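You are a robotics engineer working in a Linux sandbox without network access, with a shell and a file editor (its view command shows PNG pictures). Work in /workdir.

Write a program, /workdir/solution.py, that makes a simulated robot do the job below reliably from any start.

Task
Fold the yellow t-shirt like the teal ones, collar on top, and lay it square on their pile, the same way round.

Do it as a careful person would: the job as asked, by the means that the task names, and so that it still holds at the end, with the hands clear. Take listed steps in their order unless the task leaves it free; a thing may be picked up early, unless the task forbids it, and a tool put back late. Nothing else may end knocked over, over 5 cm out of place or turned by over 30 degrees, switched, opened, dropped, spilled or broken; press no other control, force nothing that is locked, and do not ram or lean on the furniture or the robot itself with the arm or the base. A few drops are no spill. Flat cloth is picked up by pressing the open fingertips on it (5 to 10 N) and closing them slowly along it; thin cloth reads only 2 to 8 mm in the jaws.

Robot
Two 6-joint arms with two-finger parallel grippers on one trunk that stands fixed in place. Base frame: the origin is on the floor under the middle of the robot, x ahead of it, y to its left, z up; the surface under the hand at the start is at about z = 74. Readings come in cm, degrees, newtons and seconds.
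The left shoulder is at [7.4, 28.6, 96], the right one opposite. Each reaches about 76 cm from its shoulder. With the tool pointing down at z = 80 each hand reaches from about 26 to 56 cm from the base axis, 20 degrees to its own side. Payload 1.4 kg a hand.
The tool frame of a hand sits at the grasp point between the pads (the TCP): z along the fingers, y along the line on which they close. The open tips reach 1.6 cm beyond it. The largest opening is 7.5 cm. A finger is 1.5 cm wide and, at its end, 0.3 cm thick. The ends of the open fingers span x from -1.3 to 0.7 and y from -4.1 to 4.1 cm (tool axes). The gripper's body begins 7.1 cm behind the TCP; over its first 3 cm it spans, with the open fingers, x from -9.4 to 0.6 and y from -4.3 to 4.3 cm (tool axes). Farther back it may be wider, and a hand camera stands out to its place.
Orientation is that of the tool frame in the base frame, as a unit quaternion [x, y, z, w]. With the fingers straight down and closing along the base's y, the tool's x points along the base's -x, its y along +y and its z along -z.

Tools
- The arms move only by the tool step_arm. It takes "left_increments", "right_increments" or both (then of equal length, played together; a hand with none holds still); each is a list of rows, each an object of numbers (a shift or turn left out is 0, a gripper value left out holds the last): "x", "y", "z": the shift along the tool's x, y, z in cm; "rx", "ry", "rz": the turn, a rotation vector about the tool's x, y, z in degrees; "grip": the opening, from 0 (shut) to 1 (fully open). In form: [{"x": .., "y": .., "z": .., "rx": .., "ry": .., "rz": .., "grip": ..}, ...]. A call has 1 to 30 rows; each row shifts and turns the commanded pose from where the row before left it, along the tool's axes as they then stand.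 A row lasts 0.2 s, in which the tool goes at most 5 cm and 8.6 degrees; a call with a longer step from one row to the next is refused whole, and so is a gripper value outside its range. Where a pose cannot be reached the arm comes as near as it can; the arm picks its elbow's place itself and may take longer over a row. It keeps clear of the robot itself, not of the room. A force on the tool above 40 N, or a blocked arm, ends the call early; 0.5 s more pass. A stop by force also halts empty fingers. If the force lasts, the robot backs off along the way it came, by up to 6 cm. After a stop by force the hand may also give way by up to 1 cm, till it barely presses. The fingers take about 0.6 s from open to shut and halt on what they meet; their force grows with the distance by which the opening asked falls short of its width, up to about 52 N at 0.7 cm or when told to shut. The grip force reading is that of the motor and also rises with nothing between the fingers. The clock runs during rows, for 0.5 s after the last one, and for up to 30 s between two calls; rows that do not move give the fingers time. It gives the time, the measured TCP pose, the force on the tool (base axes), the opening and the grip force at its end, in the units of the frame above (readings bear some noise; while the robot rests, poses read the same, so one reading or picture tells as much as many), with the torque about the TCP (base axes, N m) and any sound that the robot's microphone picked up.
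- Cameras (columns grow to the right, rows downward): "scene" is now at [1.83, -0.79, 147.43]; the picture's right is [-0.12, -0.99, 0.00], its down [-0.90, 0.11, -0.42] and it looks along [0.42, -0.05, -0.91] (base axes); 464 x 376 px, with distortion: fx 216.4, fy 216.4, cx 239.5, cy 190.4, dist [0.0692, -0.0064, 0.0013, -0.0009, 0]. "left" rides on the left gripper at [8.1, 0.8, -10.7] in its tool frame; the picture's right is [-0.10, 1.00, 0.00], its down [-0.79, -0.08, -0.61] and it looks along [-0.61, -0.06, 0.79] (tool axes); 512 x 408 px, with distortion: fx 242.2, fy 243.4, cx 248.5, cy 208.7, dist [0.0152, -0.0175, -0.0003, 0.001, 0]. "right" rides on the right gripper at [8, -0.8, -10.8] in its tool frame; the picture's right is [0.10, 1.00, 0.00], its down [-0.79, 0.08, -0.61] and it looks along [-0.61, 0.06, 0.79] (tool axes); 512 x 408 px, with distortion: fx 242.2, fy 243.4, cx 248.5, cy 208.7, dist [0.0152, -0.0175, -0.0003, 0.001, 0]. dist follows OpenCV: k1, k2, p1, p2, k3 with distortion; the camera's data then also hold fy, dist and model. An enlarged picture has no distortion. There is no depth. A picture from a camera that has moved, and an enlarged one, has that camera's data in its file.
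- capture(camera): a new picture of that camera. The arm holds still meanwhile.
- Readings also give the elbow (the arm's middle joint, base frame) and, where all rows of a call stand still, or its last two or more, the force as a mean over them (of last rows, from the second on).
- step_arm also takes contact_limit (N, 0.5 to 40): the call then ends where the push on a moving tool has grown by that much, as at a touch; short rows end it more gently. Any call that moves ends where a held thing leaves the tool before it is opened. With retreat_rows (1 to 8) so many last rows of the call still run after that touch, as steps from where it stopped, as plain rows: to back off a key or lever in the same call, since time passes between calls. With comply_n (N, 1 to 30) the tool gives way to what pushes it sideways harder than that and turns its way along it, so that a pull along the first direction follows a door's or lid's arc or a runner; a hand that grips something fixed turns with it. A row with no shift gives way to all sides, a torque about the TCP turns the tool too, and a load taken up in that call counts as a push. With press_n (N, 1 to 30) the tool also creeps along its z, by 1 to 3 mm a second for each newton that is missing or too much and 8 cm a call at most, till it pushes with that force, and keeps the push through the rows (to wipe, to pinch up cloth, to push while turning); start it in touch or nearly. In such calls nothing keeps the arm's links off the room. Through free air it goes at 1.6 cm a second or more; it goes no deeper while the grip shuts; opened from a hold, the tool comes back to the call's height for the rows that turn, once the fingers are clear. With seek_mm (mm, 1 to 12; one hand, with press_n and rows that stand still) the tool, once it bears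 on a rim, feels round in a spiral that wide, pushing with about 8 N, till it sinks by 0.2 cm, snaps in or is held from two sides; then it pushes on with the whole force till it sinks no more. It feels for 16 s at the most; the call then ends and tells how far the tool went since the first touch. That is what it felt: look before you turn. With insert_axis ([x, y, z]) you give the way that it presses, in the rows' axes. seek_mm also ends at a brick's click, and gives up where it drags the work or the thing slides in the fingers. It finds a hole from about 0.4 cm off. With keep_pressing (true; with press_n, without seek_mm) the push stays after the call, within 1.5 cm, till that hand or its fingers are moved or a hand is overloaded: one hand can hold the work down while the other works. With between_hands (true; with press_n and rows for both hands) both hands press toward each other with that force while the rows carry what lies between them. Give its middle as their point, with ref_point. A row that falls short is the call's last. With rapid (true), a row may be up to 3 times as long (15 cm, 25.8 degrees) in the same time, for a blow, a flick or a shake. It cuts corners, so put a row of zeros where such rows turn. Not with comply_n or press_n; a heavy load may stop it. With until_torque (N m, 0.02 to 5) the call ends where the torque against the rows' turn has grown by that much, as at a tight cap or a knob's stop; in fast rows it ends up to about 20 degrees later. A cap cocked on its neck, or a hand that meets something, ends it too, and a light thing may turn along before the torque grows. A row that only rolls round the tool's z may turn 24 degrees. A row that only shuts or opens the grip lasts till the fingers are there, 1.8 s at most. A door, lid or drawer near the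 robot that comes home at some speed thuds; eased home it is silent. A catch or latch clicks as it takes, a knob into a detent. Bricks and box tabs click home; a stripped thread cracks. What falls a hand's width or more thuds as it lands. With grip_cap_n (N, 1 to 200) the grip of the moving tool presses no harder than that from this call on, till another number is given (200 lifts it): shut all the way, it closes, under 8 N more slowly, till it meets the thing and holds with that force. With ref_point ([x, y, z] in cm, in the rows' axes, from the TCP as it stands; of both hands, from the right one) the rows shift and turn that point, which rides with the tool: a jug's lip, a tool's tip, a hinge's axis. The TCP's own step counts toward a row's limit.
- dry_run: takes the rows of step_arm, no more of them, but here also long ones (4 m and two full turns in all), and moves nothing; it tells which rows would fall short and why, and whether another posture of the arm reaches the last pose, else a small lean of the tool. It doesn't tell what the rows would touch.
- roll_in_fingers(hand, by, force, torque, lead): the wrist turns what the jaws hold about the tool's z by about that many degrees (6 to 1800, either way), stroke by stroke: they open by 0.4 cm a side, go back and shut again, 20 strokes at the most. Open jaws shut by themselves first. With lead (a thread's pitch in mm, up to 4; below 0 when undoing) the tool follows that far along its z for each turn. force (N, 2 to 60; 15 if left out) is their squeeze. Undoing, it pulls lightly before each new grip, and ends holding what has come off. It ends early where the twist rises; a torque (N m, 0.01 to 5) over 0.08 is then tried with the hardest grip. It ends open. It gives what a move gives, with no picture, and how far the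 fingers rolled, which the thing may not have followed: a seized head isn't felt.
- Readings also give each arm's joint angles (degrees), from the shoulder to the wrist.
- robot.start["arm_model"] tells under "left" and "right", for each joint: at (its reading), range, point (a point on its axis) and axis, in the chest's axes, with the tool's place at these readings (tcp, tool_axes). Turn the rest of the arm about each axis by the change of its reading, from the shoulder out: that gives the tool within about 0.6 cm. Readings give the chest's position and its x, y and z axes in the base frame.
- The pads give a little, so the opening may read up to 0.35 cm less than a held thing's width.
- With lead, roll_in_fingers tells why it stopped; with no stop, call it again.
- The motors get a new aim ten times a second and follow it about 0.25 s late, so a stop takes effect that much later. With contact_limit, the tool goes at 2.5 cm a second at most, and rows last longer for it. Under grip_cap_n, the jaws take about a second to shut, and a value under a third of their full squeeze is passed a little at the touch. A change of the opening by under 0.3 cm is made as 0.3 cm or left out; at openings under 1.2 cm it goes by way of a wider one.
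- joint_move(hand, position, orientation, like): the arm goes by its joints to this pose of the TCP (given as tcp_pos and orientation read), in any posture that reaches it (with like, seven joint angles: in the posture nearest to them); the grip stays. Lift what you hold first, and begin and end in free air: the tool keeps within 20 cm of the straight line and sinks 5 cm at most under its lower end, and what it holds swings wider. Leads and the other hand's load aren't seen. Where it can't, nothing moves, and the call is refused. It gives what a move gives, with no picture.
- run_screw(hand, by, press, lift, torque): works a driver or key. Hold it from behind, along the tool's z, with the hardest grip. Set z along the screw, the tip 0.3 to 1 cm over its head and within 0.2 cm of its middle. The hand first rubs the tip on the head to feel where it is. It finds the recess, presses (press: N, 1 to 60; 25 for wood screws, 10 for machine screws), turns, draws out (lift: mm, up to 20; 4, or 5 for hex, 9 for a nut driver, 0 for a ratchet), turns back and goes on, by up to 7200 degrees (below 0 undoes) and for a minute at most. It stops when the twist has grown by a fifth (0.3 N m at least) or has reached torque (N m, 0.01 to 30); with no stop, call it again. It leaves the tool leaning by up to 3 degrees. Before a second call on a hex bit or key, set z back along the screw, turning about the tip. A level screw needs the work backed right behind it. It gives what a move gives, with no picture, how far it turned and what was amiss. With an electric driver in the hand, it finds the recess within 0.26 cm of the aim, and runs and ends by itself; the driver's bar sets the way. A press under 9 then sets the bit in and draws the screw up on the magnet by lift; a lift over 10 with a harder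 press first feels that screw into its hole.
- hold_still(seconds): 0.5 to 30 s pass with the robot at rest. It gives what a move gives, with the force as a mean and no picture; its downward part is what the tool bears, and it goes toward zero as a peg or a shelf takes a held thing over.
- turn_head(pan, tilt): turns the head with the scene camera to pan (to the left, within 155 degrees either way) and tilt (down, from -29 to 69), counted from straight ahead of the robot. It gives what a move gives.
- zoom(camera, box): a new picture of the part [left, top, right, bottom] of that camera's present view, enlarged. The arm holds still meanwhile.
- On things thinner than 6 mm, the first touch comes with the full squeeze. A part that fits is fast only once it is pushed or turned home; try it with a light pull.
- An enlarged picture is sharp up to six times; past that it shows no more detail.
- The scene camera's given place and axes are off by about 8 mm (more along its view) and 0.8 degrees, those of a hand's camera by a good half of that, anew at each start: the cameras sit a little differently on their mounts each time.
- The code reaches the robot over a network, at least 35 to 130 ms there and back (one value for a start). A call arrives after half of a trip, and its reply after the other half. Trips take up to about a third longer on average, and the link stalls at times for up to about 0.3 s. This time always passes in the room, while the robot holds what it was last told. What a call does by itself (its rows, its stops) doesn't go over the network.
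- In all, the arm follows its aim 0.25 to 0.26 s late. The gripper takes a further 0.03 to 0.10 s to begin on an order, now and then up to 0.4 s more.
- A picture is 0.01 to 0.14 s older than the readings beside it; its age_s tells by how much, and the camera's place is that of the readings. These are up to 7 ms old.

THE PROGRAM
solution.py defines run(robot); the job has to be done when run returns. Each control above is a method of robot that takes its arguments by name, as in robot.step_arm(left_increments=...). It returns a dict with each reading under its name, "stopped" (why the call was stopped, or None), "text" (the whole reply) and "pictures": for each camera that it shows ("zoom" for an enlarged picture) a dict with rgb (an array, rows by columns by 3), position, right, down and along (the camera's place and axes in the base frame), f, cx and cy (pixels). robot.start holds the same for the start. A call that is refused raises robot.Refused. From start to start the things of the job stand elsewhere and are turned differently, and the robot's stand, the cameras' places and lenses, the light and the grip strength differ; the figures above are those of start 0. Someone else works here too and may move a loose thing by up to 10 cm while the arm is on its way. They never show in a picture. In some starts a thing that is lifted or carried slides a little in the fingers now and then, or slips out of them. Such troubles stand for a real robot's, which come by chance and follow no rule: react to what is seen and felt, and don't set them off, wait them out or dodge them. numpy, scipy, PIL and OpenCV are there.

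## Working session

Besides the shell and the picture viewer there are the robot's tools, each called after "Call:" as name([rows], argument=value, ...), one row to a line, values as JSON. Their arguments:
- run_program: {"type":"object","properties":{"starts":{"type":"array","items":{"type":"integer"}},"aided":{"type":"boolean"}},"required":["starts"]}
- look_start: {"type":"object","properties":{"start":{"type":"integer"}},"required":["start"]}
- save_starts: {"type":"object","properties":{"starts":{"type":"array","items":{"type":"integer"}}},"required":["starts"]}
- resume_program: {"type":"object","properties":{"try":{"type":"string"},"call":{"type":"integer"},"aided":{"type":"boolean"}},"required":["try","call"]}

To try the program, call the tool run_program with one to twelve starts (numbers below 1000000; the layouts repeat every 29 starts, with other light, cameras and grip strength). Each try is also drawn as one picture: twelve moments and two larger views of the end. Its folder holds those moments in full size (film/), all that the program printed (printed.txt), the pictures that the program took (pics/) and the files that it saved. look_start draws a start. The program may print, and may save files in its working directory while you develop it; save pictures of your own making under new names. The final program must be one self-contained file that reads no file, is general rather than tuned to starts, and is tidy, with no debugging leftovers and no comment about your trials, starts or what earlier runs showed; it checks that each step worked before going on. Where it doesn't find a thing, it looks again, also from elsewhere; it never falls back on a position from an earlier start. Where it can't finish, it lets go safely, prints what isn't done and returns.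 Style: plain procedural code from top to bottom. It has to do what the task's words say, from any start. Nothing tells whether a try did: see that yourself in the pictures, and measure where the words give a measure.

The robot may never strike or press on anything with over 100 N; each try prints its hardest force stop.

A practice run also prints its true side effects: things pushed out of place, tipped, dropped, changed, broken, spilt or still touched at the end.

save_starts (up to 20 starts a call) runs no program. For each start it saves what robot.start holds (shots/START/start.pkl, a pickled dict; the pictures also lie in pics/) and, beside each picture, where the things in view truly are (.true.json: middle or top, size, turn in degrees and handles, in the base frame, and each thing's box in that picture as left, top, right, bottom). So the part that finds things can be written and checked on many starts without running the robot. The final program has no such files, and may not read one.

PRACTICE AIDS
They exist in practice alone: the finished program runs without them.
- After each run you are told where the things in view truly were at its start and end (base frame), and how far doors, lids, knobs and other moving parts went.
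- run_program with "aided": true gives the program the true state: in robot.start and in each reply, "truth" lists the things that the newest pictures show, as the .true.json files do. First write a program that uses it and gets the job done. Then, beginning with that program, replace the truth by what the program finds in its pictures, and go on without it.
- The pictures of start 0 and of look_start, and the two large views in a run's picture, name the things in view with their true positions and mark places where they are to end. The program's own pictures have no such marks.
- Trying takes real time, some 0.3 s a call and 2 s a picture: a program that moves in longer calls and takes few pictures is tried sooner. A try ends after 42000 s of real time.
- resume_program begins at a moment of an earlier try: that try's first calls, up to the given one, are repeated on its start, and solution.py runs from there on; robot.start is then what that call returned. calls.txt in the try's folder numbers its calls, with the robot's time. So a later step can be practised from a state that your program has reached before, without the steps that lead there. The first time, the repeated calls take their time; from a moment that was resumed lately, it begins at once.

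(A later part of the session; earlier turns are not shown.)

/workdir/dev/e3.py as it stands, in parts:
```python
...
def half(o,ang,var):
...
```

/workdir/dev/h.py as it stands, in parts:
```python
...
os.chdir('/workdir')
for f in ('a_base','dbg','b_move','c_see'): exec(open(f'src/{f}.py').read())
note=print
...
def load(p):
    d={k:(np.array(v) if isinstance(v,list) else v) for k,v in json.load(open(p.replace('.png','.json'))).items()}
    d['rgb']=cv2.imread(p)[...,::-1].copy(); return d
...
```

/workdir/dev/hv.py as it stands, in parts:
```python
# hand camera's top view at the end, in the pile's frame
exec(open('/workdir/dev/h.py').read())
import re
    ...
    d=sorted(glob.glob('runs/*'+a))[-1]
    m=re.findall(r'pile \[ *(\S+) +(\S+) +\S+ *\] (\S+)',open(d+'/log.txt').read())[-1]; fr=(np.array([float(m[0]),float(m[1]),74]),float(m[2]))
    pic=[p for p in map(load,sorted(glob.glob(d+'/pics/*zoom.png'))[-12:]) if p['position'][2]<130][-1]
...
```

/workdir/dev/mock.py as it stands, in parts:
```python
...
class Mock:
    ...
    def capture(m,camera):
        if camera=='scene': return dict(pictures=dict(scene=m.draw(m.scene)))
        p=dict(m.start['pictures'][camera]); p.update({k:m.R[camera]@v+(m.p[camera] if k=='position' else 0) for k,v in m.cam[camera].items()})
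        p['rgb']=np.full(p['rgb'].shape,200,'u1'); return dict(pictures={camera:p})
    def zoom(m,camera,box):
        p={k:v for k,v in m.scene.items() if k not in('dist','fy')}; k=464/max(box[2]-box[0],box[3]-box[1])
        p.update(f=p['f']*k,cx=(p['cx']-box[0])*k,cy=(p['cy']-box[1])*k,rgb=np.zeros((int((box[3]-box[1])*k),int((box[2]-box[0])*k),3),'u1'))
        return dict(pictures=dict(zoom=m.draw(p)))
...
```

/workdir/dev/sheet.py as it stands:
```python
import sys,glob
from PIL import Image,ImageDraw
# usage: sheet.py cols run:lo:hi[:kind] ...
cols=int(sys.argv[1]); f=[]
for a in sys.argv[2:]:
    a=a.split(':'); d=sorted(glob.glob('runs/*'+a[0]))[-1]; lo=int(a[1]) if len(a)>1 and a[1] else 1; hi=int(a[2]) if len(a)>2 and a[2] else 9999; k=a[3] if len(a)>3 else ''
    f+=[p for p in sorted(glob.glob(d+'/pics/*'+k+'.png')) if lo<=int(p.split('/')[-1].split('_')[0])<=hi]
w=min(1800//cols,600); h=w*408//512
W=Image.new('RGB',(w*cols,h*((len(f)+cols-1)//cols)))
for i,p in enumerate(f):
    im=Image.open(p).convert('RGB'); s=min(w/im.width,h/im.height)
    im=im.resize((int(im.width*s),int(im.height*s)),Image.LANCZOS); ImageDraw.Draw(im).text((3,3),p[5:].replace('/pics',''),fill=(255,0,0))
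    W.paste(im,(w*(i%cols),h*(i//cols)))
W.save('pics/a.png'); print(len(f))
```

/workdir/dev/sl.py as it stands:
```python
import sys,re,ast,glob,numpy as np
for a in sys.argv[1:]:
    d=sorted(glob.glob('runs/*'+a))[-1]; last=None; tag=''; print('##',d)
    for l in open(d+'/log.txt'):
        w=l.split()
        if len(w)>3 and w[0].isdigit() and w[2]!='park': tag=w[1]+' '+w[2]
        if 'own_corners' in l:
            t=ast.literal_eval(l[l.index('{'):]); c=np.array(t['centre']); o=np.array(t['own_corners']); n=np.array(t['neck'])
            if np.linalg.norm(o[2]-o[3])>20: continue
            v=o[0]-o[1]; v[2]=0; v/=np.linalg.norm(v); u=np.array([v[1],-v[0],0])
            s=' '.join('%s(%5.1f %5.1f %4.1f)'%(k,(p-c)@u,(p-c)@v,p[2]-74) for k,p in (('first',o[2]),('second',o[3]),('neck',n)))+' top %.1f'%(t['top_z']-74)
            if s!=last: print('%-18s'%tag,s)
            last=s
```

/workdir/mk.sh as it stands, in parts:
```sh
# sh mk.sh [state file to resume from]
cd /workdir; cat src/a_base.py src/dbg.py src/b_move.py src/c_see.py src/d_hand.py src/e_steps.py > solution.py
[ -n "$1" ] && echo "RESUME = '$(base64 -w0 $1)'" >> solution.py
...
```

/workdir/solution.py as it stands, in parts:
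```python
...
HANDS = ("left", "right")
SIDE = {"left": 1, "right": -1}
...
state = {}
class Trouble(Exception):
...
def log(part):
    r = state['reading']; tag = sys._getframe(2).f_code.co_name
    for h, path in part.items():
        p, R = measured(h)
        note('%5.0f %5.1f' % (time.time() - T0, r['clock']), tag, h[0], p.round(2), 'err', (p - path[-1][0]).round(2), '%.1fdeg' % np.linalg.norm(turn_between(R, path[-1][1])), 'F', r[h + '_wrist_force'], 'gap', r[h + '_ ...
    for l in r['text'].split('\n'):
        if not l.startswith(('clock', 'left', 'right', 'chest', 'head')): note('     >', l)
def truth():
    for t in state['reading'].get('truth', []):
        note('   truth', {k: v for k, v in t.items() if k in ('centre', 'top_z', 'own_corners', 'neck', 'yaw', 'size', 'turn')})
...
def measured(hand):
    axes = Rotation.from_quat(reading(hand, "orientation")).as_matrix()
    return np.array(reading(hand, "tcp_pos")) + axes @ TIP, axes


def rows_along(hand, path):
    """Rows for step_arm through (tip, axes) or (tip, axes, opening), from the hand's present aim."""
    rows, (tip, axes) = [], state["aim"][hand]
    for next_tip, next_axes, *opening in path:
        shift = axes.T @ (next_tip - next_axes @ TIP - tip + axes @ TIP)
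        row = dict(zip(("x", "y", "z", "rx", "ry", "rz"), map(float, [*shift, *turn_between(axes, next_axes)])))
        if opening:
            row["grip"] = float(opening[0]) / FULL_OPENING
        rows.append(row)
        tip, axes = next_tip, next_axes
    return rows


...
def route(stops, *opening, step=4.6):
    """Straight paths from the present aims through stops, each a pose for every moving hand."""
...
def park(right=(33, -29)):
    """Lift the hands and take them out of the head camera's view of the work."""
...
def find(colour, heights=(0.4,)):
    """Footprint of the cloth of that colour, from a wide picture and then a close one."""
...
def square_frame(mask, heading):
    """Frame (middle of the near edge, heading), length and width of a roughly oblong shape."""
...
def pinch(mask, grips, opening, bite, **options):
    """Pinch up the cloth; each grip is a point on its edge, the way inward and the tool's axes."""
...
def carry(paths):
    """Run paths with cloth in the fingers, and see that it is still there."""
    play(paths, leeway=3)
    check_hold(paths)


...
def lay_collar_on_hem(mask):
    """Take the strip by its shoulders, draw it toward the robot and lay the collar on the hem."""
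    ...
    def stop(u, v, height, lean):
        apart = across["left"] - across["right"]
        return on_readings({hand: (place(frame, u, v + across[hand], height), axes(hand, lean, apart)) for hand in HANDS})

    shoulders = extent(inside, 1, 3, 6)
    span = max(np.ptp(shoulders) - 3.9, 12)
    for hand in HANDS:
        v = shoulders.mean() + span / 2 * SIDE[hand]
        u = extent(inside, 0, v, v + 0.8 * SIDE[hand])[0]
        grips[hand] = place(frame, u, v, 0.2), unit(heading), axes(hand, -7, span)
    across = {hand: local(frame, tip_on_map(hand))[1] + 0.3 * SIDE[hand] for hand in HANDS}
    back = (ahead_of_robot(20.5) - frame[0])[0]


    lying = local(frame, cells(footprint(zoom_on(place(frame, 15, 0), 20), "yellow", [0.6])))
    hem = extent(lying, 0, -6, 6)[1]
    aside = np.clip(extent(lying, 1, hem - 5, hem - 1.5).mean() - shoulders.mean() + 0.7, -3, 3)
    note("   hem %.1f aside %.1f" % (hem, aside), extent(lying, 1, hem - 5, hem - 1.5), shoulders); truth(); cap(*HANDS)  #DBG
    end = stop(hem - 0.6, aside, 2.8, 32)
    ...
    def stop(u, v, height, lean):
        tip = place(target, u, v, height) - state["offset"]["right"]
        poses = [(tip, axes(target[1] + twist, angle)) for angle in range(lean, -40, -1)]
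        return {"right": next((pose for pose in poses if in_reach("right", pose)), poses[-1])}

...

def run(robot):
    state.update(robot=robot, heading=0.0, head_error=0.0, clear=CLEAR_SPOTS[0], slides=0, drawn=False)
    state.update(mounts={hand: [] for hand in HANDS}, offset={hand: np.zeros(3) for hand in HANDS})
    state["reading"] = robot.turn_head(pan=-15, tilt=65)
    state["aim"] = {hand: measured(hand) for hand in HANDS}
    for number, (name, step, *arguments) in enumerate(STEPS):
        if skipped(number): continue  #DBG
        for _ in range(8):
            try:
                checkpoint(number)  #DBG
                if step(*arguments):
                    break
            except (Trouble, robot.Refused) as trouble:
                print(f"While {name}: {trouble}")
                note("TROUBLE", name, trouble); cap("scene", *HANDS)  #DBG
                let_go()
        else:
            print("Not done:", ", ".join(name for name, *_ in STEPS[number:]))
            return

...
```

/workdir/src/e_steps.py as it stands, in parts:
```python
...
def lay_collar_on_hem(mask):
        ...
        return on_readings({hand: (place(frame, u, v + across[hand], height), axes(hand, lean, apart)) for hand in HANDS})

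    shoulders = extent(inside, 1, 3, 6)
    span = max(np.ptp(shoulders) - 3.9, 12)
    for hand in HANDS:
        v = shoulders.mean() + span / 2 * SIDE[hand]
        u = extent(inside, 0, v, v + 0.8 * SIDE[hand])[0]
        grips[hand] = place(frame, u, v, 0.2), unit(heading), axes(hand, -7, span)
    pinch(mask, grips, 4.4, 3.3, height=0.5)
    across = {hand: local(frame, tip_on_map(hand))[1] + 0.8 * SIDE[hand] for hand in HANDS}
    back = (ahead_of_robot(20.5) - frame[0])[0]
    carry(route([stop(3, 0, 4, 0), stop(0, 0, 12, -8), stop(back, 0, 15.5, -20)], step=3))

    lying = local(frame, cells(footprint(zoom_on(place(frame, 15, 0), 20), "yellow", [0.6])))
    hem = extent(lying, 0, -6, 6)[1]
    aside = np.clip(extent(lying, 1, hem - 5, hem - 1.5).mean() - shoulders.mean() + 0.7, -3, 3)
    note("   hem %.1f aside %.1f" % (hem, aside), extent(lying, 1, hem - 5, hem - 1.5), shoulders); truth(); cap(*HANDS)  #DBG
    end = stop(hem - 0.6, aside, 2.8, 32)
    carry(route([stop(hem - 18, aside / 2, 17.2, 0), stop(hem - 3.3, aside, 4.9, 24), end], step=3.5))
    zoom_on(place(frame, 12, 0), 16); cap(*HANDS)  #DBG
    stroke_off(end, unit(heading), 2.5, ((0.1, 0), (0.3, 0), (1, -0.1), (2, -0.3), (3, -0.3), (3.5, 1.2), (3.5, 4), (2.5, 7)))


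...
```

View /workdir/pics/a.png

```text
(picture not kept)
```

```bash
cd /workdir; cat > dev/half.py <<'E'
# build an experiment that starts at the top of the half fold: half.py RUN 'path expression'
import sys,glob,pickle,zlib,base64,os,numpy as np
exec(open('/workdir/dev/h.py').read())
d='runs/'+sys.argv[1]; L=open(d+'/log.txt').read().split('\n')
i=[k for k,l in enumerate(L) if l.startswith('   hem ')][0]; t=L[i-1].split()[1]
call=[int(l.split()[0]) for l in open(d+'/calls.txt') if l.split()[1]==t and 'step_arm' in l][0]
n=sum('locate' in l for l in L[:i]); ks=[pickle.load(open(d+'/k%02d_loc.pkl'%k,'rb')) for k in (n-1,n)]
sf=[f for f in sorted(glob.glob(d+'/state_*')) if float(f.split('_')[-2])>float(t)][0]
small=pickle.loads(zlib.decompress(open(sf,'rb').read()))[1]; small['mask']=ks[0]['mask']
src=''.join(open(f'src/{f}.py').read() for f in ('a_base','dbg','b_move','c_see','d_hand','e_steps'))
src=src.replace('    pinch(mask, grips, 4.4, 3.3, height=0.5)\n','').replace('[1] + 0.8 * SIDE[hand] for hand','[1] + 0.3 * SIDE[hand] for hand')
a=src.index('    carry(route([stop(3, 0, 4, 0)'); src=src[:a]+src[src.index('\n',a):]
if len(sys.argv)>2:
    a=src.index('    carry(route([stop(hem'); src=src[:a]+'    '+sys.argv[2]+src[src.index('\n',a):]
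src+='''
def run(robot):
    import zlib, base64
    state.update(pickle.loads(zlib.decompress(base64.b64decode(%r))), robot=robot, reading=robot.start)
    state["aim"] = {hand: measured(hand) for hand in HANDS}
    state["scene"] = robot.capture(camera="scene")["pictures"]["scene"]
    lay_collar_on_hem(state["mask"]); park(); mask = find("yellow"); truth(); note("   packet length", square_frame(mask, 0)[1:])
'''%base64.b64encode(zlib.compress(pickle.dumps(small)))
open('solution.py','w').write(src); print('call',call)
E
python3 dev/half.py 038_start143 'for s in [stop(hem - 22, 0.2*aside, 14, -5), stop(hem - 16, aside / 2, 10, 15), stop(hem - 9, aside, 6.8, 30), end]: carry(route([s], step=3.5)); zoom_on(place(frame, 12, 0), 18); cap("right"); truth()'; python3 -m py_compile solution.py
```

```text
call 82
```

Call:
resume_program(try="038_start143", call=82, aided=true)

```text
start 143: the program ran to its end; ended at 90 s after 23 calls; force stops 0; side effects: none; picture: runs/039_start143/film.png
truly, at the start (base frame, cm): yellow t-shirt middle [43.2, 0.5, 74.2], its own corners (two of the hem, then the upper outer ends) [[22.8, -14.8, 74.2], [22.5, 15.3, 74.2], [53.1, 23.6, 74.3], [53.5, -22.4, 74.3]], the middle of its top edge [61.2, 0.7, 74.2], 100% lying open; folded teal t-shirt middle [40.6, -44.7, 77.0], turned -52.0 degrees; folded teal t-shirt middle [39.6, -45.3, 75.0], turned -55.0 degrees
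truly, at the end (base frame, cm): yellow t-shirt middle [42.5, 0.5, 75.4], its own corners (two of the hem, then the upper outer ends) [[52.7, 6.1, 74.7], [51.6, -5.3, 74.6], [41.9, 4.3, 76.0], [41.9, -1.7, 74.5]], the middle of its top edge [50.6, 1.8, 74.6], 27% lying open; folded teal t-shirt middle [40.6, -44.7, 77.0], turned -52.0 degrees; folded teal t-shirt middle [39.6, -45.3, 75.0], turned -55.0 degrees
```

```bash
cd /workdir; python3 dev/sl.py 039_start143; grep "hem\|carry\|length\|own_c" runs/039_start143/log.txt | cut -c1-200; python3 dev/sheet.py 5 039_start143:83:120
```

```text
## runs/039_start143
                   first( -8.2   4.1 10.9) second( -4.8  -4.0 11.0) neck(-10.4  -0.6 15.9) top 16.9
80.2 carry         first( -4.5   3.7  7.5) second( -0.5  -2.0  7.5) neck( -5.8  -0.1 14.4) top 15.4
81.4 carry         first( -2.5   3.5  3.9) second(  1.4  -1.2  1.8) neck( -1.4   0.4 10.4) top 11.4
82.7 carry         first( -1.0   3.8  1.8) second(  0.2  -2.1  0.5) neck(  3.5   1.1  7.2) top 8.2
83.9 carry         first( -0.9   3.7  2.0) second( -0.3  -2.3  0.5) neck(  5.6   1.6  3.6) top 4.5
86.4 stroke_off    first( -1.0   3.7  2.0) second( -0.4  -2.2  0.5) neck(  7.9   2.1  0.6) top 3.7
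   half [26.5  0.5 74. ] 2.5 length 39.6 width 16.7
   truth {'centre': [29.8, -0.2, 79.5], 'top_z': 90.9, 'own_corners': [[47.5, 6.3, 74.7], [46.8, -5.6, 74.6], [21.9, 4.4, 84.9], [24.8, -3.9, 85.0]], 'neck': [19.4, -0.2, 89.9]}
   hem 22.7 aside 0.2 [-8.66390918  7.79154749] [-8.61447023  8.6788781 ]
   truth {'centre': [29.8, -0.2, 79.5], 'top_z': 90.9, 'own_corners': [[47.5, 6.3, 74.7], [46.8, -5.6, 74.6], [21.9, 4.4, 84.9], [24.8, -3.9, 85.0]], 'neck': [19.4, -0.2, 89.9]}
 1043  80.2 carry l [26.91  8.25 88.33] err [0.35 0.07 0.33] 0.9deg F [0.9, -1.8, -0.1] gap 0.2 49.8 
 1043  80.2 carry r [27.41 -6.86 87.95] err [ 0.21 -0.11 -0.05] 0.8deg F [-0.6, -0.8, 0.3] gap 0.3 41.8 
   truth {'centre': [32.3, 0.0, 78.2], 'top_z': 89.4, 'own_corners': [[47.5, 6.3, 74.7], [46.8, -5.6, 74.6], [28.0, 4.0, 81.5], [31.7, -2.0, 81.5]], 'neck': [26.5, 0.2, 88.4]}
 1073  81.4 carry l [32.61  8.73 83.93] err [ 0.06  0.21 -0.07] 0.7deg F [-1.2, 0.2, 0.2] gap 0.2 49.6 
 1073  81.4 carry r [33.1  -6.68 83.86] err [-0.1  -0.27 -0.14] 0.7deg F [-1.5, -0.5, -0.7] gap 0.3 41.2 
   truth {'centre': [34.0, 0.1, 76.6], 'top_z': 85.4, 'own_corners': [[47.5, 6.3, 74.7], [46.8, -5.6, 74.6], [31.7, 3.7, 77.9], [35.3, -1.2, 75.8]], 'neck': [32.6, 0.6, 84.4]}
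 1098  82.7 carry l [39.61  9.02 80.72] err [ 0.07  0.08 -0.08] 0.3deg F [-2.4, 0.5, 0.6] gap 0.2 50.1 
 1098  82.7 carry r [40.19 -6.26 80.71] err [ 0.   -0.27 -0.09] 0.7deg F [-2.5, -0.9, 0.7] gap 0.3 41.2 
   truth {'centre': [36.4, 0.1, 75.9], 'top_z': 82.2, 'own_corners': [[47.6, 6.3, 74.7], [46.8, -5.6, 74.6], [35.7, 4.0, 75.8], [36.5, -2.0, 74.5]], 'neck': [40.0, 1.0, 81.2]}
 1130  83.9 carry l [47.85  9.39 76.7 ] err [-0.08  0.07 -0.1 ] 0.4deg F [-3.5, -0.6, 0.6] gap 0.2 50.2 
 1130  83.9 carry r [48.37 -5.72 76.84] err [-0.21 -0.11  0.04] 1.0deg F [2.3, 1.3, -0.3] gap 0.3 40.6 
   truth {'centre': [42.5, 0.4, 75.4], 'top_z': 78.5, 'own_corners': [[52.6, 5.9, 74.7], [51.3, -5.3, 74.6], [42.0, 4.2, 76.0], [41.9, -1.8, 74.5]], 'neck': [48.2, 1.3, 77.6]}
   truth {'centre': [42.5, 0.5, 75.4], 'top_z': 77.7, 'own_corners': [[52.7, 6.1, 74.7], [51.6, -5.3, 74.6], [41.9, 4.3, 76.0], [41.9, -1.7, 74.5]], 'neck': [50.6, 1.8, 74.6]}
   packet length (np.float64(19.968024831313016), np.float64(17.450021345909427))
17
```

View /workdir/pics/a.png

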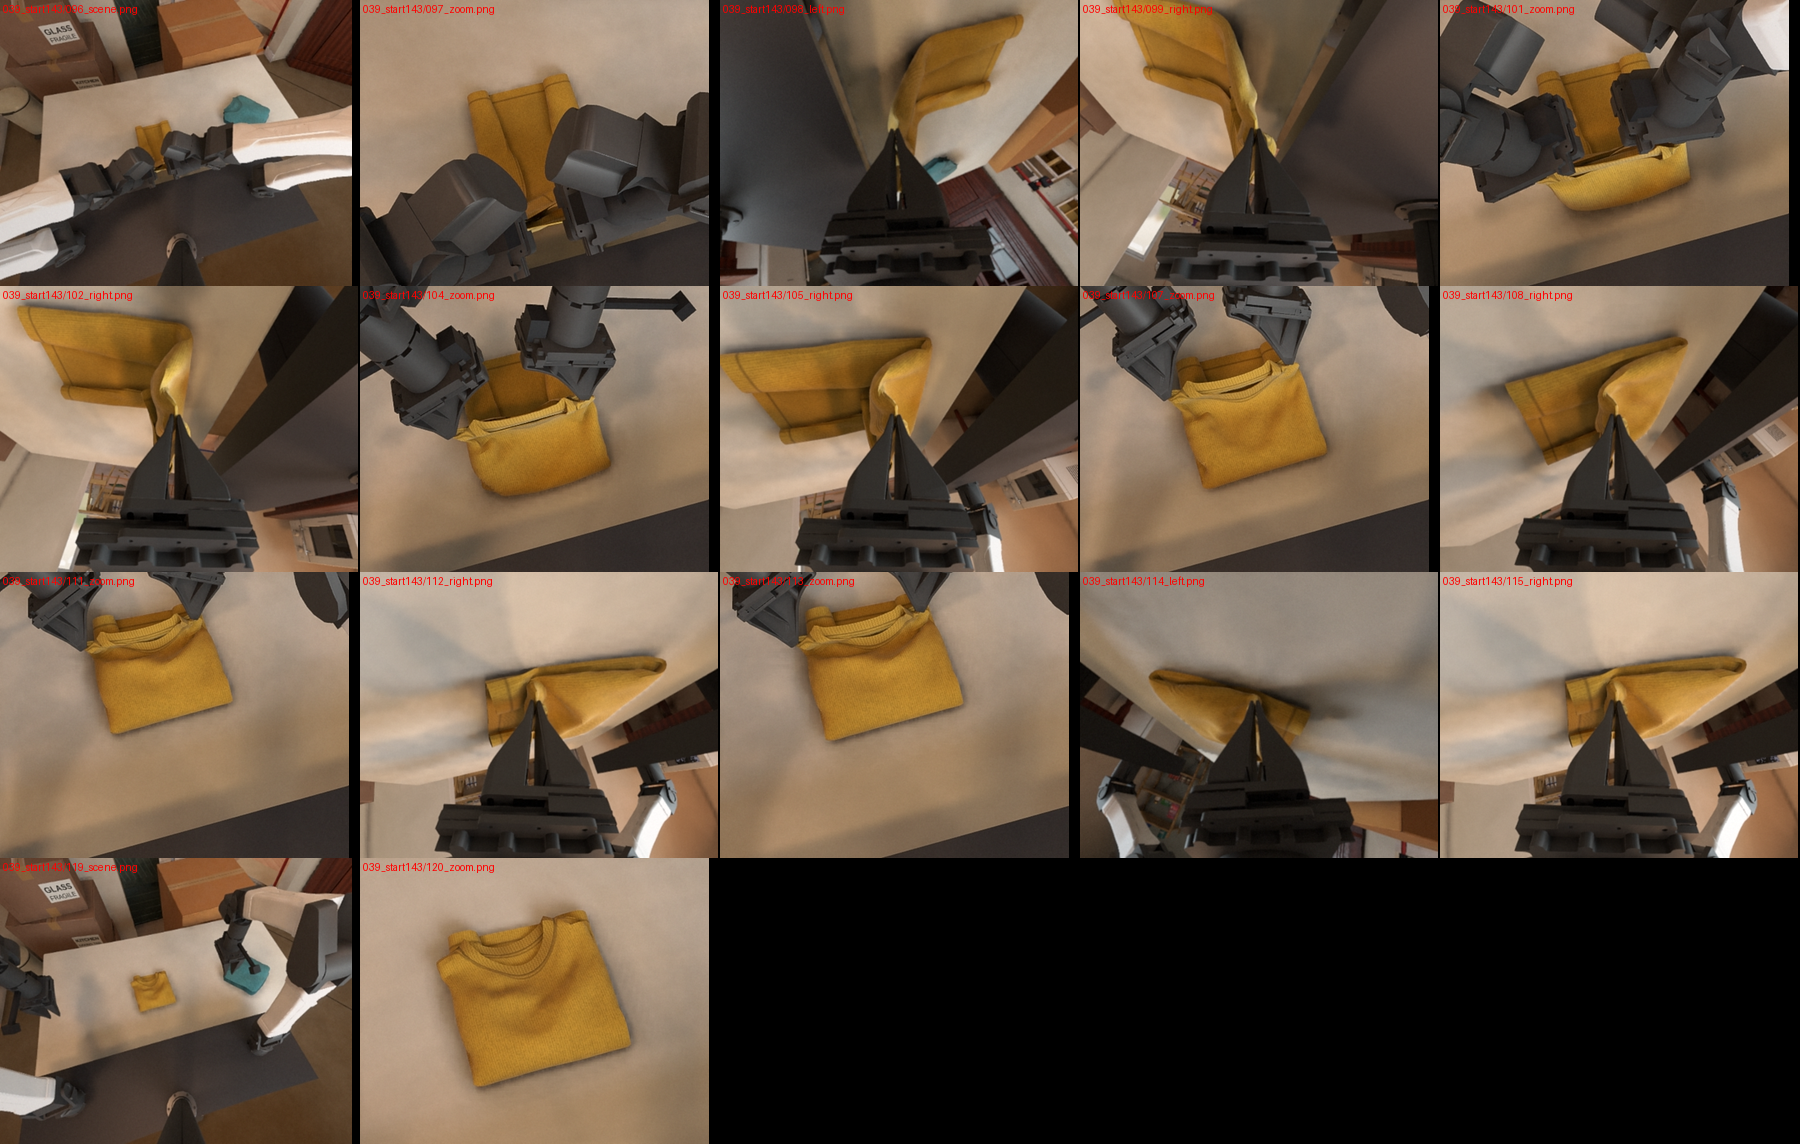

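```bash
cd /workdir; python3 dev/half.py 038_start143 'for s in [[stop(hem - 22, 0.2*aside, 14, -5), stop(hem - 16, aside / 2, 10.5, 12)], [stop(hem - 6, aside, 10.5, 25)], [stop(hem - 2.3, aside, 7, 30)], [end]]: carry(route(s, step=3.5)); zoom_on(place(frame, 12, 0), 18); cap("left"); truth()'
```

```text
call 82
```

Call:
resume_program(try="038_start143", call=82, aided=true)

```text
start 143: the program ran to its end; ended at 90 s after 23 calls; force stops 0; side effects: none; picture: runs/040_start143/film.png
truly, at the start (base frame, cm): yellow t-shirt middle [43.2, 0.5, 74.2], its own corners (two of the hem, then the upper outer ends) [[22.8, -14.8, 74.2], [22.5, 15.3, 74.2], [53.1, 23.6, 74.3], [53.5, -22.4, 74.3]], the middle of its top edge [61.2, 0.7, 74.2], 100% lying open; folded teal t-shirt middle [40.6, -44.7, 77.0], turned -52.0 degrees; folded teal t-shirt middle [39.6, -45.3, 75.0], turned -55.0 degrees
truly, at the end (base frame, cm): yellow t-shirt middle [41.0, 0.6, 75.3], its own corners (two of the hem, then the upper outer ends) [[47.7, 6.2, 74.5], [46.6, -5.4, 74.5], [43.8, 5.0, 76.1], [44.5, -1.8, 75.1]], the middle of its top edge [51.4, 1.6, 74.7], 28% lying open; folded teal t-shirt middle [40.6, -44.7, 77.0], turned -52.0 degrees; folded teal t-shirt middle [39.6, -45.3, 75.0], turned -55.0 degrees
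```

```bash
cd /workdir; r=$(ls runs | tail -1); python3 dev/sl.py $r; grep "length\|own_c" runs/$r/log.txt | cut -c1-110; python3 dev/sheet.py 5 $r:100:125
```

```text
## runs/040_start143
                   first( -8.2   4.1 10.9) second( -4.8  -4.0 11.0) neck(-10.4  -0.6 15.9) top 16.9
80.6 carry         first( -1.7   4.5  5.1) second(  1.8  -0.6  2.1) neck( -1.2   0.3 11.0) top 12.0
82.0 carry         first(  2.2   4.8  4.3) second(  5.2  -1.0  1.9) neck(  3.3   0.9 10.9) top 11.9
83.1 carry         first(  2.7   4.9  2.3) second(  4.1  -2.1  1.1) neck(  5.7   1.2  7.6) top 8.5
84.1 carry         first(  2.6   4.7  1.9) second(  3.8  -2.1  0.9) neck(  7.0   1.4  3.7) top 4.6
86.6 stroke_off    first(  2.4   4.6  2.1) second(  3.7  -2.1  1.1) neck( 10.3   2.0  0.7) top 3.4
   half [26.5  0.5 74. ] 2.5 length 39.6 width 16.7
   truth {'centre': [29.8, -0.2, 79.5], 'top_z': 90.9, 'own_corners': [[47.5, 6.3, 74.7], [46.8, -5.6, 74.6], 
   truth {'centre': [29.8, -0.2, 79.5], 'top_z': 90.9, 'own_corners': [[47.5, 6.3, 74.7], [46.8, -5.6, 74.6], 
   truth {'centre': [34.1, 0.1, 76.9], 'top_z': 86.0, 'own_corners': [[47.5, 6.3, 74.7], [46.8, -5.6, 74.6], [
   truth {'centre': [39.4, 0.4, 76.8], 'top_z': 85.9, 'own_corners': [[47.6, 6.3, 74.7], [46.9, -5.6, 74.6], [
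   truth {'centre': [40.7, 0.4, 76.0], 'top_z': 82.5, 'own_corners': [[47.7, 6.3, 74.7], [47.0, -5.6, 74.6], [
   truth {'centre': [41.1, 0.4, 75.4], 'top_z': 78.6, 'own_corners': [[47.7, 6.3, 74.4], [47.0, -5.6, 74.3], [
   truth {'centre': [41.0, 0.6, 75.3], 'top_z': 77.4, 'own_corners': [[47.7, 6.2, 74.5], [46.6, -5.4, 74.5], [
   packet length (np.float64(20.36276111849784), np.float64(17.537032509209))
13
```

View /workdir/pics/a.png

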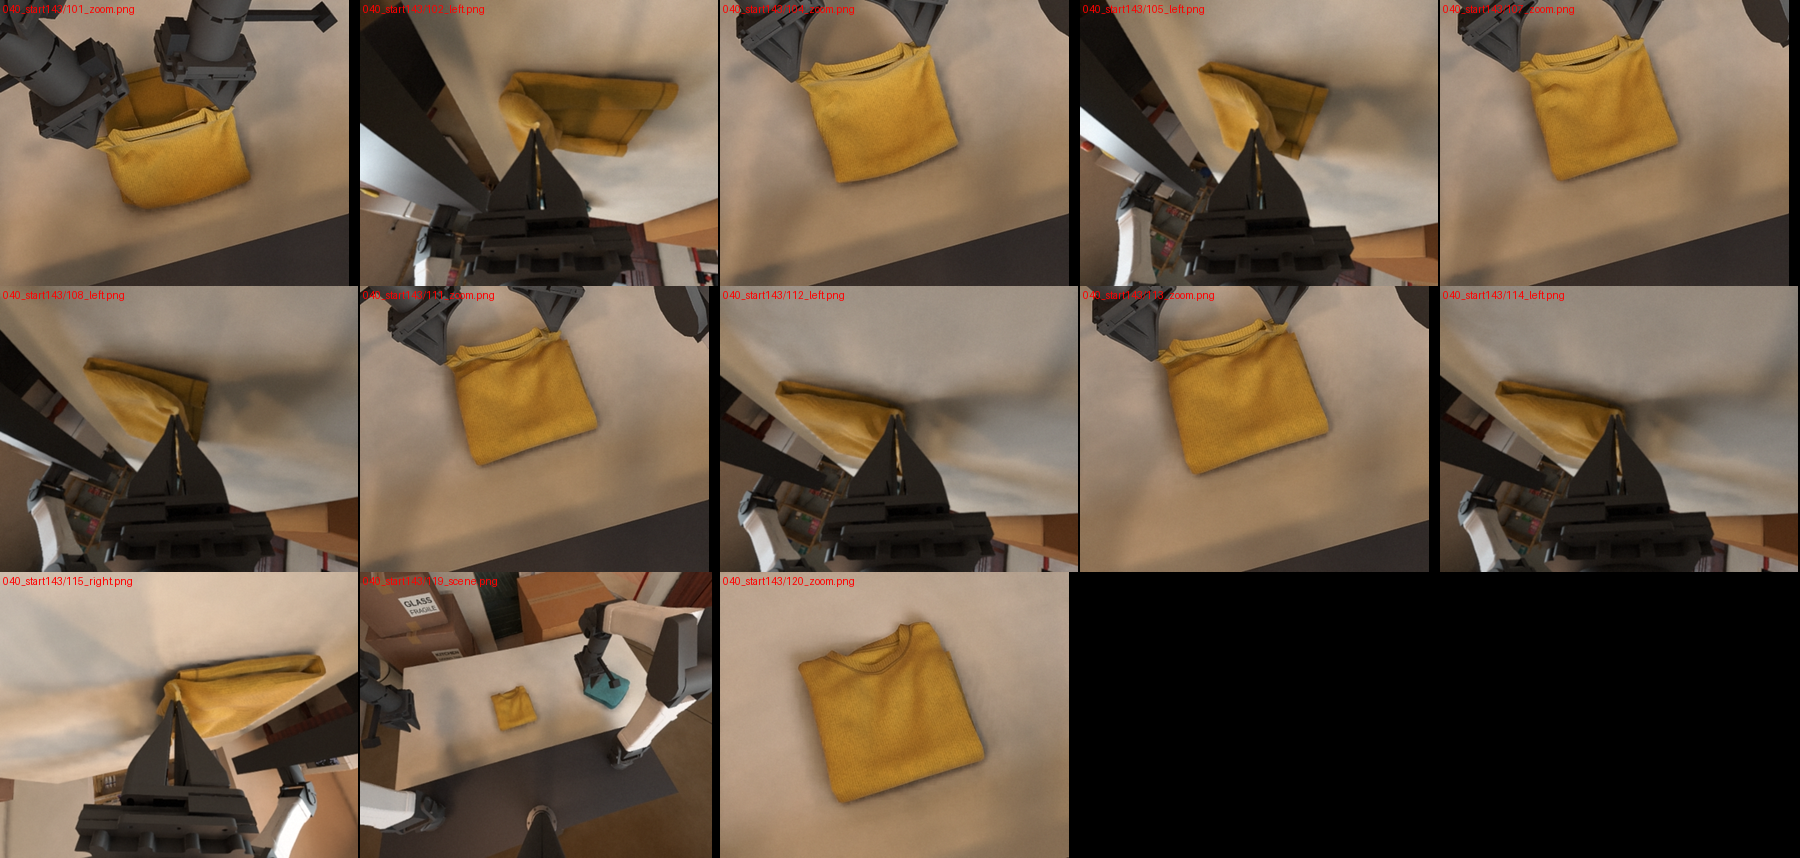

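```bash
cd /workdir; for r in 038_start130 038_start155; do awk '/== step 4/{n++} n>=1 && n<=3' runs/$r/log.txt | cut -c1-140 | grep -v "park\|let_go l"| head -24; done; python3 - <<'E'
import cv2,numpy as np,glob,re
rows=[]
for r in ['038_start130','038_start155']:
    d='runs/'+r; t=[l.split()[1] for l in open(d+'/log.txt') if ' pinch r' in l][2]
    C=[l.split() for l in open(d+'/calls.txt')]; n=[i for i,l in enumerate(C) if l[1]==t and 'step_arm' in l][0]; k=sum('zoom' in l for l in C[:n])
    fs=sorted(glob.glob(d+'/pics/*zoom.png')); ims=[]
    for f in fs[k-3:k+1]:
        im=cv2.resize(cv2.imread(f),(480,390),interpolation=cv2.INTER_AREA); cv2.putText(im,f[5:],(2,14),0,.45,(0,0,255)); ims.append(im)
    rows.append(np.hstack(ims))
cv2.imwrite('pics/a.png',np.vstack(rows))
E
```

```text
== step 4 at 98.6
   pile [ 29.1 -55.3  74. ] 3.2 seen 0.74 excess 1.2
   packet length 19.3 width 17.3
   packet [43.4  1.9 74. ] -0.7 seen 0.91 excess 0.2
 1612 105.5 press_on r [43.56  2.07 79.51] err [ 0.14 -0.16  0.11] 0.4deg F [-1.8, -1.9, -0.7] gap 7.48 0.1 
   locate right [-0.54 -0.18  0.49 -0.63  1.57  2.2 ] share 0.98 186 [0.13 0.79 0.04]
 1635 107.3 press_on r [43.62  2.07 75.47] err [ 0.02 -0.02  0.27] 0.5deg F [2.3, 2.3, 1.2] gap 7.48 0.1 
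 1669 108.4 press_on r [43.6   2.04 75.19] err [-0.   -0.05 -0.01] 0.4deg F [-1.6, 0.0, 2.8] gap 7.48 0.1 
 1859 115.1 slide r [ 27.64 -29.09  74.95] err [-0.68  0.34 -0.29] 1.5deg F [1.9, 1.0, 2.4] gap 7.45 0.3 
 1884 115.9 slide r [ 27.43 -30.26  75.25] err [-0.38  0.21  0.01] 0.9deg F [-1.8, 0.5, 1.3] gap 7.48 0.1 
 1912 116.9 slide r [ 27.74 -31.44  79.56] err [-0.02  0.03 -0.  ] 0.5deg F [0.8, 0.4, -1.1] gap 7.48 0.0 
== step 4 at 116.9
   pile [ 29.  -55.2  74. ] 2.7 seen 0.77 excess 1.1
   packet [ 27.3 -30.   74. ] 0.1 seen 0.93 excess 0.3
 1930 121.9 press_on r [ 28.37 -37.45  78.98] err [-0.04 -0.24  0.28] 0.1deg F [-0.4, 1.1, 0.7] gap 4.56 0.0 
   locate right [ 0.65  0.11  0.56  2.34 -1.74 -0.13] share 0.99 142 [ 0.03  0.8  -0.04]
 1945 123.5 press_on r [ 27.21 -37.41  74.7 ] err [-0.01  0.09 -0.  ] 0.1deg F [-1.1, 0.3, 0.3] gap 4.56 0.1 
 1973 124.6 press_on r [ 27.11 -37.33  74.49] err [-0.11  0.16 -0.21] 0.3deg F [2.7, -1.7, 8.5] gap 4.56 0.1 
 2035 126.5 pinch r [ 26.32 -34.68  74.6 ] err [-0.72  0.35  0.72] 2.0deg F [1.5, -2.7, 5.8] gap 0.61 42.6 
TROUBLE laying it on the pile the pile was moved
 2124 129.0 let_go r [ 26.89 -34.9   74.89] err [ 0.58 -0.23 -0.51] 1.8deg F [1.3, 0.2, -1.1] gap 3.54 0.1 
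== step 4 at 130.8
   pile [ 29.  -55.1  74. ] 3.6 seen 0.77 excess 0.9
   packet [ 26.5 -29.   74. ] 2.7 seen 0.70 excess 0.2
== step 4 at 100.2
   pile [ 26.4 -47.   74. ] 1.3 seen 0.63 excess 0.3
   packet length 18.9 width 17.0
   packet [41.6  1.  74. ] 7.2 seen 0.95 excess 0.1
 1633 107.2 press_on r [40.29 -0.49 79.47] err [ 0.01 -0.05  0.07] 0.3deg F [2.6, 2.0, -0.6] gap 7.49 0.1 
   locate right [ 1.28  1.81 -1.54 -1.52 -1.55  3.58] share 1.00 149 [-0.52 -0.75 -0.34]
 1655 108.8 press_on r [40.27 -0.44 75.4 ] err [-0.01 -0.    0.2 ] 0.2deg F [-0.2, 0.7, 1.4] gap 7.49 0.1 
 1695 110.0 press_on r [40.24 -0.46 75.24] err [-0.04 -0.02  0.04] 0.2deg F [0.5, 0.4, 4.0] gap 7.49 0.0 
 1933 115.7 slide r [ 23.96 -23.46  75.16] err [-0.35  0.24 -0.04] 0.9deg F [1.3, 1.8, 1.4] gap 7.49 0.0 
 1969 116.7 slide r [ 24.21 -24.61  79.4 ] err [-0.05  0.11 -0.11] 0.2deg F [-1.0, 0.1, 0.3] gap 7.49 0.0 
== step 4 at 116.7
   pile [ 26.4 -47.   74. ] 0.9 seen 0.63 excess 0.3
   packet [ 25.1 -21.8  74. ] 3.0 seen 0.68 excess 0.4
 1987 122.1 press_on r [ 24.95 -30.43  78.9 ] err [0.04 0.   0.2 ] 0.3deg F [-0.4, 0.6, 1.1] gap 4.6 0.0 
   locate right [ 1.82  2.29 -0.62 -6.35 -2.76  1.89] share 1.00 59 [-0.45 -0.57 -0.3 ]
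 2010 123.7 press_on r [ 24.08 -31.14  74.87] err [-0.03  0.13  0.11] 0.5deg F [0.7, 0.6, 1.6] gap 4.6 0.4 
 2039 124.9 press_on r [ 23.94 -31.    74.61] err [-0.17  0.26 -0.15] 0.8deg F [2.0, 0.2, 9.2] gap 4.6 0.0 
 2106 126.8 pinch r [ 22.97 -28.9   74.79] err [-0.78 -0.09  0.88] 2.4deg F [-0.3, -0.6, 6.9] gap 0.46 56.8 
TROUBLE laying it on the pile the pile was moved
 2198 129.5 let_go r [ 23.49 -28.8   75.17] err [ 0.5   0.11 -0.42] 1.5deg F [-0.8, -0.3, 0.2] gap 3.53 0.0 
== step 4 at 131.3
   pile [ 26.4 -47.   74. ] 1.4 seen 0.63 excess 0.4
   packet [ 24.4 -20.2  74. ] 2.6 seen 0.67 excess 1.1
 2232 136.4 press_on r [ 23.4  -29.24  78.88] err [ 0.05 -0.17  0.18] 0.7deg F [0.1, -1.2, 1.4] gap 4.56 0.0 
```

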